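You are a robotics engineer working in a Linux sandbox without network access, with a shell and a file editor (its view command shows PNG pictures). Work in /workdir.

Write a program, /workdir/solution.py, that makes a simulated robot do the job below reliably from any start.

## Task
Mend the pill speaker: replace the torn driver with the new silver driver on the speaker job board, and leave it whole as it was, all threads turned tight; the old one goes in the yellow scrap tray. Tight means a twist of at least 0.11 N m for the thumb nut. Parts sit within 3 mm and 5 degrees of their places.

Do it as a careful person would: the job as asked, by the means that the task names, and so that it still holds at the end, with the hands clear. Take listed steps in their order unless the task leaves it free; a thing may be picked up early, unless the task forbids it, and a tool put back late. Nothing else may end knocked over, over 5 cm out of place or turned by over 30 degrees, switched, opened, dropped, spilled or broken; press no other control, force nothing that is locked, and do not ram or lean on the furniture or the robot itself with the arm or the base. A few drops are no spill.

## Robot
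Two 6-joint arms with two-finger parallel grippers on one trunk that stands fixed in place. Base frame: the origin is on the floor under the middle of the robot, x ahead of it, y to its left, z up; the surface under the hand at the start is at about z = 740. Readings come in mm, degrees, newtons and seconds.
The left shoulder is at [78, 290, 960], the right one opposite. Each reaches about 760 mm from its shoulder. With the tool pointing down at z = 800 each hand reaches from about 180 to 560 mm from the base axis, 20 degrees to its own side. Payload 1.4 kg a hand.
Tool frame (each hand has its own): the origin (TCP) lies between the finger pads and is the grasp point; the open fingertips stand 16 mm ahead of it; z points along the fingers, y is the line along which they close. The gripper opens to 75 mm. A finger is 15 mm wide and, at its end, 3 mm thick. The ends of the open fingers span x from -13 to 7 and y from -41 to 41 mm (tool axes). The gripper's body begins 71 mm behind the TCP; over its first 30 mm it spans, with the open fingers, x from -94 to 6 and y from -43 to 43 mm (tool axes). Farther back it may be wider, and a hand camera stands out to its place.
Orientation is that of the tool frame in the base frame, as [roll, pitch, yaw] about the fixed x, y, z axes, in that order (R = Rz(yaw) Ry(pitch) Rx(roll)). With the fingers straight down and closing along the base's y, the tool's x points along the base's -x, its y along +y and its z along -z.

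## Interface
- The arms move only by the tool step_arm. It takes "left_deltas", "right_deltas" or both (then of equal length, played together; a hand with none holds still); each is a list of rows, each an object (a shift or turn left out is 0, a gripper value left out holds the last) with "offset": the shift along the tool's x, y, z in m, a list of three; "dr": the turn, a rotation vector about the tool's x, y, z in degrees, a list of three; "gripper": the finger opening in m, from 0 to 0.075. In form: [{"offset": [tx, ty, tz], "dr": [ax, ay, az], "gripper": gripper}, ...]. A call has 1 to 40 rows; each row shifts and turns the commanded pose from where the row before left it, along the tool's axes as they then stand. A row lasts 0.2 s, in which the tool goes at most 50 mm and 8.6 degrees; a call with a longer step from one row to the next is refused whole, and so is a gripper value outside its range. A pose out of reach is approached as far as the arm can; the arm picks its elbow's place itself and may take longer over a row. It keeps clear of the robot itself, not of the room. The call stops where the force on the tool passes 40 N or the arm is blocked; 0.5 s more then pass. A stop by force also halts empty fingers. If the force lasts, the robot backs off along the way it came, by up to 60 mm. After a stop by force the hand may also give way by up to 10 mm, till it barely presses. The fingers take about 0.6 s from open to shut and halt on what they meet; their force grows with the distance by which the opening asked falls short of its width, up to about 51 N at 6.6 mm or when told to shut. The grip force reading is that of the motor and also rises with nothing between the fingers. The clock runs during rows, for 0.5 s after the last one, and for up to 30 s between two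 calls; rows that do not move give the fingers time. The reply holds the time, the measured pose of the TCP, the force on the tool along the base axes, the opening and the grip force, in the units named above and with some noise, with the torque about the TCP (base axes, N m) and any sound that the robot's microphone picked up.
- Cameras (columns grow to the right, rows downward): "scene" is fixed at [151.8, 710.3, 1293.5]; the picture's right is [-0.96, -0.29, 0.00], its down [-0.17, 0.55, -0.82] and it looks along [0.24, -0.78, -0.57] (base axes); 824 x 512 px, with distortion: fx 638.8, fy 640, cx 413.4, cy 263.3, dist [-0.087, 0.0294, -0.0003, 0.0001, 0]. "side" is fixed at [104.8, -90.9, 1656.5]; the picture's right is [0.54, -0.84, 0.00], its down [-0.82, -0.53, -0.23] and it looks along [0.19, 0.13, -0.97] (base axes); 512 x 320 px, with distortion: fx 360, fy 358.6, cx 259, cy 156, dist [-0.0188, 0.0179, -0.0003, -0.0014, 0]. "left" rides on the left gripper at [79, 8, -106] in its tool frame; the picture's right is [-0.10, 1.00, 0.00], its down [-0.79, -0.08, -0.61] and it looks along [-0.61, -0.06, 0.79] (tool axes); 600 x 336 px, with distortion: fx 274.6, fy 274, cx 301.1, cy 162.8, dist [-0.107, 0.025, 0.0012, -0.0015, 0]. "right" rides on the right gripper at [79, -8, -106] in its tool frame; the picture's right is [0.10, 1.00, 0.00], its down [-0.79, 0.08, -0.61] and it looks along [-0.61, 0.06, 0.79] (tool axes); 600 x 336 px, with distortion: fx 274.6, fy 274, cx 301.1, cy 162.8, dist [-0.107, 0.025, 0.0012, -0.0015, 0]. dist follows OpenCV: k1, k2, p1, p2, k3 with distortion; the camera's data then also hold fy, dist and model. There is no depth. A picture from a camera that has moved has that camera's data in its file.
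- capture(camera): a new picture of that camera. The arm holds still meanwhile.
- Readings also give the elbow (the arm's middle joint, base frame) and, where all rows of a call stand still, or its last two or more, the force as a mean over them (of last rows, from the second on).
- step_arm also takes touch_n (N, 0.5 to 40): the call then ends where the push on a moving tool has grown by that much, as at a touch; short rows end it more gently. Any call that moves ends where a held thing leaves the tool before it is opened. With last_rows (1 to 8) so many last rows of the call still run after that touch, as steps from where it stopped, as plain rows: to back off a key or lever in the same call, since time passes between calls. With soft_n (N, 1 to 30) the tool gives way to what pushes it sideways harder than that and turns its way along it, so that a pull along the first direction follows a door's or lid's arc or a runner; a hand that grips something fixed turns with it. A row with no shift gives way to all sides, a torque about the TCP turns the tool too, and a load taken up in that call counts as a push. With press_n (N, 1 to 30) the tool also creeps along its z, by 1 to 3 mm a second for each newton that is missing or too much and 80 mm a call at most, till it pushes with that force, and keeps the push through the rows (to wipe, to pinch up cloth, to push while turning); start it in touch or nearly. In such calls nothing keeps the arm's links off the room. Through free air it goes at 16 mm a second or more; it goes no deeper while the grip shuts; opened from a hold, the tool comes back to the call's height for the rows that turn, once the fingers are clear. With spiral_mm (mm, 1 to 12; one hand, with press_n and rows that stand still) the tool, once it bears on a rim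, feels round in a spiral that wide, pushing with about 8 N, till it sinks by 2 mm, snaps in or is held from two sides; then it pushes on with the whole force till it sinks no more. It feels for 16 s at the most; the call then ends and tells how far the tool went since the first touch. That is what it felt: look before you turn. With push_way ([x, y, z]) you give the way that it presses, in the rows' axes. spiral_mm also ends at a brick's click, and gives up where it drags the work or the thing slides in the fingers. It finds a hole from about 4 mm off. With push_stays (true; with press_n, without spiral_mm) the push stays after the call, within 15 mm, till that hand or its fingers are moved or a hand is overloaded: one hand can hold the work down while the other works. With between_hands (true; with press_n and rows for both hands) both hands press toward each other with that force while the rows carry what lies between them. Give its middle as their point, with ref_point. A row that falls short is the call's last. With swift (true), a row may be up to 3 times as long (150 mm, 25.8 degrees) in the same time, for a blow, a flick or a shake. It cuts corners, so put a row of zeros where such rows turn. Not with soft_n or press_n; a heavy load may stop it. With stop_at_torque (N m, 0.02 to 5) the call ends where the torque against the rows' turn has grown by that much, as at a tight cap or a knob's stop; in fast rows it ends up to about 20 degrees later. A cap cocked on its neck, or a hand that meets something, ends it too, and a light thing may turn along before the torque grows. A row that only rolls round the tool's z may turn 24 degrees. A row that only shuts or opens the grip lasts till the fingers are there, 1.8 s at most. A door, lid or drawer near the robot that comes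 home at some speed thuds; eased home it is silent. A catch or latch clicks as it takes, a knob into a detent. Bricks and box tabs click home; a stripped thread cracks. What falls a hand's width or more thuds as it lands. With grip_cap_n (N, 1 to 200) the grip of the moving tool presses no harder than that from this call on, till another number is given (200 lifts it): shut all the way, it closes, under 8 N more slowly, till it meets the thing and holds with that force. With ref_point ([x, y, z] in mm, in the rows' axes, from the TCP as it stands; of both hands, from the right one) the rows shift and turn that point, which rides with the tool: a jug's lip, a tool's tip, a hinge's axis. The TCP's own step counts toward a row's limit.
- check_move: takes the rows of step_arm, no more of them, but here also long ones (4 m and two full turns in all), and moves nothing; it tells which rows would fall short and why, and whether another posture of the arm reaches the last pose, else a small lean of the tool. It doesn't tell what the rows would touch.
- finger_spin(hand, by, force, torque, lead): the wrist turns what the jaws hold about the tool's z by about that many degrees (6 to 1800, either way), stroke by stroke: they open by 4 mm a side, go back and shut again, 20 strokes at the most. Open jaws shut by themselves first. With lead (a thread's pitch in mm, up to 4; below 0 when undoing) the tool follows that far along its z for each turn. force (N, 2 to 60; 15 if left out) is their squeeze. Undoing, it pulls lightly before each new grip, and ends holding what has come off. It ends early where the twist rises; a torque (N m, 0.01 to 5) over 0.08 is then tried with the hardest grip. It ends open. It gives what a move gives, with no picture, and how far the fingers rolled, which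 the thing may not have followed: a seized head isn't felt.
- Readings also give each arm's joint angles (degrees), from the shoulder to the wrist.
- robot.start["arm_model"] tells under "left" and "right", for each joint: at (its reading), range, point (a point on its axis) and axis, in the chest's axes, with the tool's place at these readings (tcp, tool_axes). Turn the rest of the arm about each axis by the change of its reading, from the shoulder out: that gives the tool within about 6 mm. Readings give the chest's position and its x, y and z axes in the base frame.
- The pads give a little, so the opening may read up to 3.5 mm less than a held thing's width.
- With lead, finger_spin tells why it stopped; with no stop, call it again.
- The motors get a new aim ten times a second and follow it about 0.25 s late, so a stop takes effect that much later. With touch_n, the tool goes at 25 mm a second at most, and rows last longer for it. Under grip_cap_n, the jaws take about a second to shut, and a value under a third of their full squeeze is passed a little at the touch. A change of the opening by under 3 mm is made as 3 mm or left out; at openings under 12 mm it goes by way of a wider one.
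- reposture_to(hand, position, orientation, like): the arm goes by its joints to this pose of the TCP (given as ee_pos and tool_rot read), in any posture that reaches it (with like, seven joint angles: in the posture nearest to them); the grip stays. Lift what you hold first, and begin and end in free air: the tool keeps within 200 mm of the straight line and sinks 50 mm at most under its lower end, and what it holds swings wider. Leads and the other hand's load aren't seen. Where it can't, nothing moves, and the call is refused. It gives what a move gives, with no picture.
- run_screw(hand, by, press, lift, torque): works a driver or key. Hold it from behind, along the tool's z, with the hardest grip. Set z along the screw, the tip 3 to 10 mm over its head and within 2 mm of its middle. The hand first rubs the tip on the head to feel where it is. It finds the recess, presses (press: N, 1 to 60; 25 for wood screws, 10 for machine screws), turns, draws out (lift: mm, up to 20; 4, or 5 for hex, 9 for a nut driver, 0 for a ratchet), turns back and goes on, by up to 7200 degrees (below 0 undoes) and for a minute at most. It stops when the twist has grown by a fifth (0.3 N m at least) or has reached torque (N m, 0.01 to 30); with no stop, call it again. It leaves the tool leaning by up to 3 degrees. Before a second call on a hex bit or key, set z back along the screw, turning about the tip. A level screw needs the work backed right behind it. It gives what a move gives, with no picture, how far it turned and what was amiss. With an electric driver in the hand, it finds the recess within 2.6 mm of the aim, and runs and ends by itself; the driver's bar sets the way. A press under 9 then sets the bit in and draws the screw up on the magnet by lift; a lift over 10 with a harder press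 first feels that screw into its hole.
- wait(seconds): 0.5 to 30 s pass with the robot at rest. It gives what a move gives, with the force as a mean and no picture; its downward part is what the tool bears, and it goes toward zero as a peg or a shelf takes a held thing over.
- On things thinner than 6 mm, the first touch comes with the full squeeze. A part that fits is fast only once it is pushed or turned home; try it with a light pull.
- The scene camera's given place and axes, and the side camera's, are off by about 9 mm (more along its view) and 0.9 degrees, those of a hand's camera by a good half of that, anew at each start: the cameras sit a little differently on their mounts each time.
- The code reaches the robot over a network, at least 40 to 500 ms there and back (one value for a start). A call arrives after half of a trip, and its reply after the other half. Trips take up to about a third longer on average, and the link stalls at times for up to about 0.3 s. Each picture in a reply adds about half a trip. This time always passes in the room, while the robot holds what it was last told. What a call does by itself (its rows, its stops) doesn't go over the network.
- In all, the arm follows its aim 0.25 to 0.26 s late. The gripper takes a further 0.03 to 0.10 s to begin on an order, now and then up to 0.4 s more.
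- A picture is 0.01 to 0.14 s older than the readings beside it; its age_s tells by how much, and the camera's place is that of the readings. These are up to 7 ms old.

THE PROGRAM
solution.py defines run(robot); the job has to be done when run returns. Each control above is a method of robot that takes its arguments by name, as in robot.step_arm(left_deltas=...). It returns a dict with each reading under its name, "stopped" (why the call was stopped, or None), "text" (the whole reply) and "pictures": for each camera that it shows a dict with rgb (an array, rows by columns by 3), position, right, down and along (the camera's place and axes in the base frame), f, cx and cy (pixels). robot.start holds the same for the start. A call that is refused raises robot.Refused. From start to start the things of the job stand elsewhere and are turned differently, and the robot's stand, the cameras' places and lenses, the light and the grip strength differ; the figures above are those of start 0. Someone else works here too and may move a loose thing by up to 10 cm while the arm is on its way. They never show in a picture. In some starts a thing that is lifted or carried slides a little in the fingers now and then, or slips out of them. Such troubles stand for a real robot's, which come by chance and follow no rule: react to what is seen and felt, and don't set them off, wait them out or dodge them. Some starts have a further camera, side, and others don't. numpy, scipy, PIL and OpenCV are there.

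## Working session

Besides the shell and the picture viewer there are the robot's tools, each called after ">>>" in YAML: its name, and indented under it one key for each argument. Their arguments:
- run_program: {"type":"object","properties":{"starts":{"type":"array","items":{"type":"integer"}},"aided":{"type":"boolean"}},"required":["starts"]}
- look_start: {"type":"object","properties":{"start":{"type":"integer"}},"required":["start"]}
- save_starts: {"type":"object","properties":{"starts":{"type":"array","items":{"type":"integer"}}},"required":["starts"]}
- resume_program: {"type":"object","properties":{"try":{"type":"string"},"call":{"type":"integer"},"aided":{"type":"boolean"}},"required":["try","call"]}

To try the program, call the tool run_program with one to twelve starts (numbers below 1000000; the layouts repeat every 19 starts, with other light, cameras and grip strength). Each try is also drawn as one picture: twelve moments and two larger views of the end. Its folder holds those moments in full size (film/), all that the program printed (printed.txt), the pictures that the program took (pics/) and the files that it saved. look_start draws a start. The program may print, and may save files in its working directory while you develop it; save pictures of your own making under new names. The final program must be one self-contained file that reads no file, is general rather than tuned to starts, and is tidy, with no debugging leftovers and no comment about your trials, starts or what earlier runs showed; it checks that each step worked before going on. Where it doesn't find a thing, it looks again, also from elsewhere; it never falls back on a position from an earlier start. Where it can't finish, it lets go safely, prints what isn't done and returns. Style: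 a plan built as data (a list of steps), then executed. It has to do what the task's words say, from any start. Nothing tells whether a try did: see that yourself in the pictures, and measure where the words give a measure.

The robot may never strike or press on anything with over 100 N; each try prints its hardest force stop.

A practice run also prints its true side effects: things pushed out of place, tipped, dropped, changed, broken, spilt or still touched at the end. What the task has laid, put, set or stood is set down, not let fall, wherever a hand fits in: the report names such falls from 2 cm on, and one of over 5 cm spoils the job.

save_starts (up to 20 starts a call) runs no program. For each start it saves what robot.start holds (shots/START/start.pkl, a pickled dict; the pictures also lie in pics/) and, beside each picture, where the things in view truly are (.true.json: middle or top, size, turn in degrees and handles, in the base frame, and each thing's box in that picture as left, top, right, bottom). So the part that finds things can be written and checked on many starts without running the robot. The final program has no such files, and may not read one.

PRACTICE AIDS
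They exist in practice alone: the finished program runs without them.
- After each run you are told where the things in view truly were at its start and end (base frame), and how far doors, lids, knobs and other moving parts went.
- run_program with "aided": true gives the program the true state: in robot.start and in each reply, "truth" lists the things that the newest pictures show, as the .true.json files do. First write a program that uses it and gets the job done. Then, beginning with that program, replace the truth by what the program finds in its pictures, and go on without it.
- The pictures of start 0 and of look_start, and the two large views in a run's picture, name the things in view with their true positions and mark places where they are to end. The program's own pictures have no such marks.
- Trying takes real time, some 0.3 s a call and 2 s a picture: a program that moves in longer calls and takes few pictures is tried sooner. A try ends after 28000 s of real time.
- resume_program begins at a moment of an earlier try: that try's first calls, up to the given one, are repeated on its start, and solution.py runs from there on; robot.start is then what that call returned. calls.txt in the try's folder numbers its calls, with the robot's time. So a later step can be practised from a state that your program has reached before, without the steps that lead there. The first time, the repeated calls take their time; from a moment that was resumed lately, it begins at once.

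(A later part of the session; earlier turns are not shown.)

View /workdir/tmp/a.png

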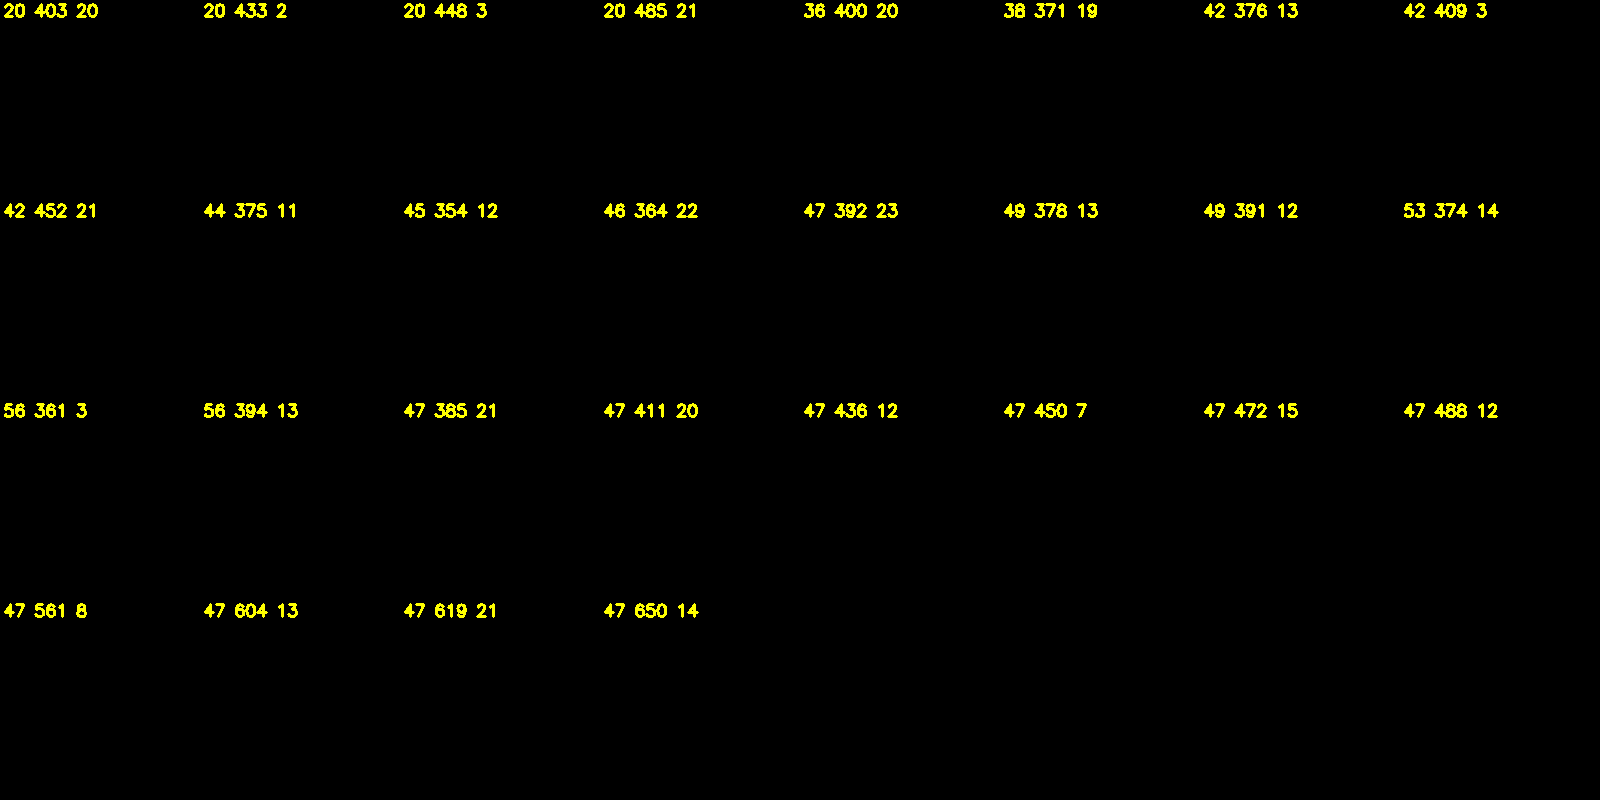

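```bash
cd /workdir && wc -l src/*.py
```

```text
   130 src/10_geom.py
   195 src/20_view.py
   127 src/25_fit.py
    40 src/27_map.py
   267 src/30_arm.py
   104 src/40_parts.py
   139 src/50_bench.py
   344 src/52_eyes.py
   193 src/55_plan.py
   416 src/60_skills.py
   160 src/70_job.py
   178 src/dev.py
  2293 total
```

```bash
cd /workdir && cat src/60_skills.py
```

```text
# ---------------------------------------------------------------- handling

SWEEP = np.cumsum([0, 8, 16] + [22] * 8 + [16, 10, 5, 2.0])
SWEEP = SWEEP / SWEEP[-1]
HALF_STROKE, PITCH, THREAD = 108, 0.8, 5.0
TIGHT = 0.2     # N m
RUB = 6 * np.array([[0, 0], [0, 1], [0, -1], [0, 0], [1, 0], [-1, 0], [0, 0], [0, 1], [0, -1], [0, 0]])


class Hands(Planner):
    """Taking, setting down and fitting parts."""

    def pick(self, part, way):
        """Look at a part, grip it and lift it free."""
        arm, housed, (across, opening) = way.arm, self.housed(part), way.jaws or (part.across, part.opening)
        for _ in range(3):
            before = self.where(part)
            self.travel(arm, raised(before @ way.grasp, part.hover), grip=opening)
            self.see(arm.look(), self.speaker if part.seated else part)
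            if norm(gap(before, self.where(part))[:2]) < 6:
                break
        pose = self.where(part)
        goal, on_board = pose @ way.grasp, part.tips <= 0 and not housed
        drop = part.hover - 14 if part.size[2] > 30 else 18
        arm.approach(raised(goal, drop), 1.5, drop)
        if not (part.seated or self.sees(arm.look(), part) and norm(gap(pose, part.pose)[:2]) < 6):
            raise Trouble(f"the {part.name} isn't between the fingers")
        arm.onward(arm.pose[2, 3] - goal[2, 3] + 6 * on_board, 5)
        if norm(gap(goal, arm.pose)[:3]) > 3.5:
            arm.move(raised(goal, -4 * on_board), speed=3, free=False)
        if arm.pose[2, 3] - goal[2, 3] > 5:
            self.barred.append((arm.side, goal))
            raise Trouble(f"the fingers meet something beside the {part.name}")
        self.close_on(arm, part, across)
        part.held = inv(arm.pose) @ pose
        part.held[1, 3] -= placed(part.held, [0, 0, part.tips + 8])[1]
        if part.round and on_board and tilt_of(-goal) < 5:
            part.held[2, 3] = 16
        arm.part, part.seated, part.sag = part, False, 0.0
        self.see_held(arm, fresh=True)
        arm.load[2] = part.weight
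        arm.rise(part.entry + 12 if housed else 8 if part is self.speaker else 16, speed=4, free=False)

    @staticmethod
    def close_on(arm, part, across):
        arm.grip(0, part.force)
        if not -3.5 < arm.width - across < 2:
            raise Trouble(f"the fingers missed the {part.name}")

    def let_go(self, arm, part):
        """Ease the push, open and rise."""
        arm.load[:] = 0
        arm.part = part.held = None
        arm.send(arm.pushing(arm.joints, 0 * UP) + [{"gripper": min(75, arm.width + 11) / 1000}], rest=0)
        top = arm.pose[2, 3] + part.hover + 3
        arm.rise(part.size[2] - part.tips + 12, rest=0)
        arm.rise(top - arm.pose[2, 3], speed=35, grip=part.opening)

    def settle(self, part):
        """The part needs no spot kept for it any more."""
        part.spot, self.pending = None, [other for other in self.pending if other is not part]

    def put(self, arm, spot, host=None):
        """Set the held part down at a pose, on the board or in a host."""
        part = arm.part
        self.travel(arm, raised(spot @ inv(part.held), 10 if part is self.speaker else 22 + part.sag))
        view, shown = self.see_held(arm)
        if host is not None:
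            before = host.pose
            self.see(view, host)
            spot = levelled(host.pose @ inv(before) @ spot, spot[2, 3])
        goal = spot @ inv(part.held)
        if part.sag:    # in a light grip, it levels itself as it comes down
            arm.grip(0, 15)
        arm.move(raised(goal, 8), speed=6, free=shown and not part.sag)
        arm.load[2] = -1.5
        arm.move(raised(goal, -2), speed=3, free=False)
        if part is not self.speaker and arm.pose[2, 3] - goal[2, 3] > (8 if shown else 18):
            self.clutter.append((spot, np.array(part.size[:2]) / 2, self.where(part)[2, 3]))
            raise Trouble(f"something lies under the {part.name}")
        part.pose = levelled(self.where(part), spot[2, 3])
        self.settle(part)
        self.let_go(arm, part)
        if not self.sees(arm.look(), part):
            self.visit(arm, part)

    def set_aside(self, arm):
        """Set the held part down where it can be taken up again."""
        part, grasp = arm.part, inv(arm.part.held)
        taker = {"held": Way(EASY, arm, raised(grasp, max(0, -placed(grasp, [0, 0, 16])[2])), None)}
        givers = part is not self.speaker and self.givers(part) or taker
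        way = (self.resting_place(part, taker, givers) or self.resting_place(part, taker, givers, False)
               or self.resting_place(part, taker, taker, False))
        if way is None:
            raise Trouble(f"there is no room for the {part.name}")
        self.put(arm, way.pose)

    def fetch(self, part):
        """Take a part so that it can go where it belongs, changing hand or grasp on the board if need be."""
        for _ in range(3):
            takers, givers = self.takers(part) if tilt_of(self.where(part)) < 8 else {}, self.givers(part)
            way = self.direct(takers, givers)
            relay = self.resting_place(part, takers, givers) if way is None or way.ease < 6 else None
            if way is not None and (relay is None or relay.ease < way.ease + 4):
                self.pick(part, way)
                return way
            relay = relay or self.last_resort(part, givers)
            if relay is None:
                break
            self.pick(part, relay)
            self.set_aside(relay.arm)
        raise Trouble(f"no hand can bring the {part.name} to its place")

    def carry_speaker(self, place):
        (way,), ease = self.carries(place[None])
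        if ease[0] < -10:
            raise Trouble("no hand can move the speaker")
        self.pick(self.speaker, way)
        self.put(way.arm, place)

    @staticmethod
    def wiggle(arm, goal, radius):
        """Push the held part down lightly while it circles over a goal; returns whether it sank.

        The ends of a long part also swing to and fro."""
        angles = np.linspace(0, 4 * np.pi if arm.part.long else 2 * np.pi, 1 if not radius else 25 if arm.part.long else 13)
        swings = np.degrees(radius / STUD_X) * np.sin(1.5 * angles) * arm.part.long
        height = arm.pose[2, 3]
        circle = at(radius * np.cos(angles), radius * np.sin(angles), height - goal[2, 3]) @ goal @ at(yaw=swings)
        arm.load[2] = arm.part.weight - 3
        arm.move(*circle, speed=3, free=False)
        return arm.pose[2, 3] < height - 1.5

    def aside(self, arm, hover, target):
        """A pose near one over a target from which the camera sees past the held part, and that is well in reach."""
        if abs(wrapped(heading_of(hover) - yaw_of(self.speaker.pose), 180)) < 45 and not arm.part.round:
            poses = hover @ at(-10, [62, -62], -10)
        else:
            pivot, ahead = pose_of(target, hover[:3, :3]), hover @ at(-16 - arm.part.size[1] / 2, 0, -10)
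            poses = np.array([nudged(pivot, np.r_[0, 0, 0, -lean * hover[:3, 1]]) @ inv(pivot) @ ahead for lean in (0, 5, 10)])
        return poses[arm.solve(poses)[1].clip(None, 35).argmax()]

    def insert(self, arm, seat, entry):
        """Lower the held part onto a pose in the housing; it is free of the housing entry mm higher."""
        part, clear = arm.part, max(entry + 8, STUD_TOP + 12 - seat[2, 3])

        def goal():
            return self.speaker.pose @ seat @ inv(part.held)

        def height():
            return arm.pose[2, 3] - goal()[2, 3]

        for slack in part.slack + np.array([0, 0, 1, 2]):
            self.travel(arm, self.aside(arm, raised(goal(), clear), (self.speaker.pose @ seat)[:3, 3]))
            view, shown = self.see_held(arm)
            if not shown or part.round and part.held[2, 3] > 19:
                raise Trouble(f"the {part.name} has moved in the fingers")
            self.see(view, self.speaker)
            arm.move(raised(goal(), clear + 5), speed=15)
            arm.approach(raised(goal(), entry + 4), 0.5, entry + 4)
            planned = goal()
            self.see_held(arm)
            if norm(gap(planned, goal())[:2]) > 2:
                arm.approach(raised(goal(), entry + 4), 0.5, entry + 4)
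            arm.onward(height() + 3)
            while height() > slack and any(self.wiggle(arm, goal(), radius) for radius in (0, 1.2, 2.2, 3.2)):
                pass
            if height() < slack:
                return
            arm.load[2] = part.weight
            arm.move(raised(arm.pose, 15), speed=5, free=False)
        raise Trouble(f"the {part.name} doesn't go into its place")

    def fit(self, part):
        """Fetch a part, put it into its seat and see that it sits there."""
        way = self.fetch(part)
        arm, seat = way.arm, part.seat @ at(yaw=90 * round(yaw_of(inv(self.speaker.pose @ part.seat) @ way.pose) / 90))
        self.insert(arm, seat, part.entry)
        goal = self.speaker.pose @ seat @ inv(part.held)
        flat = part.long and part is not self.grille
        if flat:    # its holes have to come over the drivers' rims
            arm.load[2] = part.weight - 2.5
            arm.move(*self.speaker.pose @ at(*RUB.T) @ seat @ inv(part.held), speed=3, free=False)
        arm.load[2] = part.weight - 5
        arm.move(goal, speed=3, free=False)
        part.pose = self.where(part)
        if part is self.grille:
            arm.part, part.held, part.seated = None, None, True
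            self.press(arm)
            return self.let_go(arm, part)
        self.let_go(arm, part)
        found = self.match(arm.look(), part, self.speaker.pose @ seat, (3, 3, 2, 2, 2, 3),
                           others=self.speaker.pose @ perches(seat) if flat else ())
        if found is not None:
            part.pose = found
        if found is None or not self.sits(part):
            raise Trouble(f"the {part.name} doesn't sit right")

    # -- the grille

    @staticmethod
    def press(arm):
        joints = arm.joints
        for force in (12, 22, 31, 15, 2):
            arm.send(arm.pushing(joints, -force * UP))

    def stance(self, holder, frame):
        """The poses of the holding and the pulling hand, and the share of outward pull, that keep the arms apart."""
        puller = holder.other
        for hold, pull in STANCES:
            joints = {holder: holder.solve(frame @ hold)[0], puller: puller.solve(frame @ at(-3) @ pull)[0]}
            for share in (0.04, 0.16, 0.28):
                way = UP + (share - 0.03) * frame[:3, 0]
                if all(self.keep_clear(joints, {holder: 0 * UP, puller: force * way}) for force in (32, 23, 14, 2)):
                    return hold, pull, share
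        return *STANCES[-1], 0.4

    def draw_apart(self, holder, outward):
        """Push down with one hand and draw up with the other, harder and harder, till the grille comes."""
        puller = holder.other
        joints, start = {arm: arm.joints for arm in self.arms}, puller.pose
        for pull in range(8, 33, 3):
            heard = self.push_both(joints, {holder: -min(pull + 8, 33) * UP - pull * outward, puller: pull * (UP + outward)})
            jump = puller.pose[2, 3] - start[2, 3]
            if "pop" in heard or jump > 5 + 0.3 * pull:
                eased = {**joints, puller: puller.joints if jump > 15 else puller.solve(raised(start, 15))[0]}
                if "snap" not in self.push_both(eased, {holder: -3 * UP, puller: 3 * UP}):
                    return holder.grip(75)
        self.push_both(joints, {arm: 0 * UP for arm in self.arms})
        raise Trouble("the grille doesn't come off")

    def pull_grille(self):
        """One hand keeps the housing down while the other draws the grille off; returns that arm."""
        grille, (_, holder, _) = self.grille, self.pull()
        puller = holder.other
        self.visit(self.worker, self.speaker)
        frame = levelled(self.pull()[2], BOARD)
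        self.park(self.worker)
        hold, pull, share = self.stance(holder, frame)
        for arm, over, pose in ((holder, HOLD_OUT @ hold, frame @ hold), (puller, PULL_OUT @ pull, frame @ pull)):
            self.cross(arm, frame @ over, grip=75)
            arm.approach(frame @ raised(over, -8), 2, 30)
            arm.move(pose, speed=10, free=False)
            if norm(gap(pose, arm.pose)[:3]) > 7:
                raise Trouble("the fingers meet something beside the speaker")
        for arm in (holder, puller):
            self.close_on(arm, grille, grille.across)
        before = puller.pose
        self.draw_apart(holder, share * frame[:3, 0])
        # The grille's far end is kept down by the other hand, so it turns in the fingers as far as these spring up.
        jump = max(0, puller.pose[2, 3] - before[2, 3])
        holder.move(frame @ HOLD_OUT @ hold, speed=12, free=False)
        self.park(holder)
        if puller.unsure:
            puller.reset()
        puller.load[2] = grille.weight
        for height in (20 + jump, 50 + 1.4 * jump):
            puller.move(raised(before, height), speed=6, free=False)
            if puller.pose[2, 3] < before[2, 3] + height - 11:
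                puller.move(before, speed=4, free=False)
                raise Trouble("the housing comes up with the grille")
        grille.held, grille.seated, grille.sag = inv(before) @ self.where(grille), False, 1.4 * jump + 1
        puller.part = grille
        return puller

    def press_home(self):
        """See how high the ends of the grille stand, and press on it till it is down."""
        arm, speaker = self.worker, self.speaker
        for _ in range(5):
            self.visit(arm, speaker)
            ends = placed(speaker.pose, [[100, 0, 0], [-100, 0, 0]])[:, 2] - BOARD
            if ends.max() < 2:
                return
            spot = placed(speaker.pose, [np.clip(15 * (ends[0] - ends[1]), -60, 60), 0, 76])
            goal = hand_at(*spot, arm.bearing(spot))
            self.travel(arm, raised(goal, 25), grip=0)
            arm.move(raised(goal, -3), speed=5, free=False)
            self.press(arm)
            arm.move(raised(goal, 30), speed=8)
        raise Trouble("the grille doesn't go home")

    # -- nuts

    def nut_centre(self, nut):
        return placed(self.where(nut), [0, 0, 18 + np.clip(nut.rise, 0, THREAD)])

    def stroke(self, arm, nut, swing, grip, step=None, **options):
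        """Set the grip, then turn the hand about a nut till it is so far off the arm's bearing, swiftly or by steps."""
        centre = self.nut_centre(nut)
        facing = arm.bearing(centre)
        first = wrapped(heading_of(arm.pose) - facing)
        shares = np.linspace(0, 1, int(abs(swing - first) / step) + 2) if step else SWEEP
        if grip < nut.across:
            nut.rise += PITCH * (swing - first) / 360
            end = np.r_[nut.home - nut.walk, self.nut_centre(nut)[2]]
        else:
            end = centre + nut.landing
        poses = hand_at(*(centre + np.outer(shares, end - centre)).T, facing + first + (swing - first) * shares)
        if arm.solve(poses)[1].min() < -12:
            self.place = None
            raise Trouble(f"the {nut.name} is out of reach")
        rows, arm.unsure = [{"gripper": grip / 1000}] + arm.rows(arm.lead(poses)[1:], swift=not step), True
        return arm.send(rows, rest=0, **(options if step else {"swift": True}))

    def see_nut(self, arm, nut):
        """See a nut on its stud; the speaker is taken to have moved with it."""
        guess = raised(self.where(nut), np.clip(nut.rise, 0, THREAD))
        pose = self.match(arm.look(), nut, guess, (3, 3, 0.01, 0, 0, 0))
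        if pose is None:
            raise Trouble(f"the {nut.name} isn't on its stud")
        self.speaker.pose = at(*(pose - guess)[:2, 3]) @ self.speaker.pose

    def over_nut(self, arm, nut, swing):
        """Put the open fingers round a nut on its stud."""
        facing = arm.bearing(self.nut_centre(nut))
        self.travel(arm, hand_at(*self.nut_centre(nut) + [0, 0, 45], facing), grip=36)
        self.see(arm.look(), self.speaker)
        arm.move(hand_at(*self.nut_centre(nut) + [0, 0, 27], facing + swing))
        try:
            self.see_nut(arm, nut)
        except Trouble:
            nut.pose = self.where(nut)
            nut.seated = not self.search(nut) or norm(gap(self.where(nut), nut.pose)[:2]) < 7
            raise
        goal = hand_at(*self.nut_centre(nut), facing + swing)
        nut.begin(goal)
        arm.move(raised(goal, 12), goal, speed=8)

    def swing_back(self, arm, nut, swing):
        """Open, turn back and see the nut again; learn from it how to land on the nut and leave it in its place."""
        self.stroke(arm, nut, swing, 36)
        self.see_nut(arm, nut)
        centre = self.nut_centre(nut)
        nut.landing = np.clip(nut.landing - 0.6 * (arm.pose[:3, 3] - centre), -6, 6)
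        nut.walk = np.clip(nut.walk + 0.4 * (centre[:2] - nut.home), -7, 7)

    def comes_off(self, arm, nut):
        """Lift the gripped nut, and see whether the plate stays behind."""
        here, speaker = arm.pose, self.speaker
        held = inv(here) @ at(*here[:2, 3], self.nut_centre(nut)[2] - 18)
        self.see(arm.look(), speaker)
        for lift in (26, 34):
            arm.move(raised(here, lift), speed=5, free=False)
            view = arm.look()
            view.hide(placed(view.tool @ held, nut.hull()), 4)
            pose = self.match(view, speaker, speaker.pose)
            if arm.width < nut.across - 2.3:
                raise Trouble(f"the {nut.name} has slipped out of the fingers")
            if arm.pose[2, 3] > here[2, 3] + 16:
                if pose is None or norm(gap(speaker.pose, pose)[:3]) > 5:
                    break
                nut.held, nut.seated, arm.part = held, False, nut
                self.see_held(arm, fresh=True)
                return True
        arm.move(here, speed=4, free=False)
        return False

    def unscrew(self, nut):
        """Turn a nut off its stud; returns the arm that holds it."""
        arm = self.worker
        self.over_nut(arm, nut, -HALF_STROKE)
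        if nut.rise > THREAD:   # if it is off its thread already, turning would jam it
            arm.grip(17)
            if self.comes_off(arm, nut):
                return arm
        for _ in range(18):
            self.stroke(arm, nut, HALF_STROKE, 17)
            if nut.rise > THREAD and self.comes_off(arm, nut):
                return arm
            self.swing_back(arm, nut, -HALF_STROKE)
        raise Trouble(f"the {nut.name} doesn't come off")

    def start_nut(self, nut):
        """Fetch a nut, set it on its stud and turn it onto the thread under a light push."""
        arm = self.fetch(nut).arm
        heading = arm.bearing((self.speaker.pose @ nut.seat)[:3, 3]) + HALF_STROKE - 8
        self.insert(arm, nut.seat @ at(z=3, yaw=heading - heading_of(self.speaker.pose @ inv(nut.held))), 7)
        arm.load[2], arm.part = -2, None
        nut.held, nut.seated, nut.rise = None, True, THREAD
        nut.begin(self.where(nut))
        self.stroke(arm, nut, -HALF_STROKE, 17, 7)
        arm.load[2] = 0

    def screw(self, nut):
        """Turn a nut down its stud till it is tight."""
        arm, idle = self.worker, [0.1]
        if nut.seated:
            self.over_nut(arm, nut, HALF_STROKE)
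        else:
            self.start_nut(nut)
            self.swing_back(arm, nut, HALF_STROKE)
        for _ in range(20):
            if nut.rise > 0.95:
                self.stroke(arm, nut, -HALF_STROKE, 17)
                idle.append(arm.twist)
            else:
                arm.grip(0, 40)
                if self.stroke(arm, nut, 32 - HALF_STROKE, 0, 5, stop_at_torque=0.1) and self.tighten(arm, np.median(idle)):
                    self.let_go(arm, nut)
                    return self.search(self.speaker)
            self.swing_back(arm, nut, HALF_STROKE)
        raise Trouble(f"the {nut.name} doesn't get tight")

    @staticmethod
    def tighten(arm, idle):
        """Bear down, so that the housing stays, and turn on in small steps; returns whether the twist came."""
        arm.load[2], twists = -10, []
        while len(twists) < 8 and max(twists, default=0) <= TIGHT:
            start = arm.pose
            arm.send(arm.rows(arm.lead([start @ at(yaw=turn) for turn in (0, 2, 4)])[1:]))
            twists.append(arm.twist - idle)
        arm.load[2] = 0
        arm.send(arm.pushing(arm.joints, 0 * UP), rest=0)
        return max(twists) > TIGHT
```

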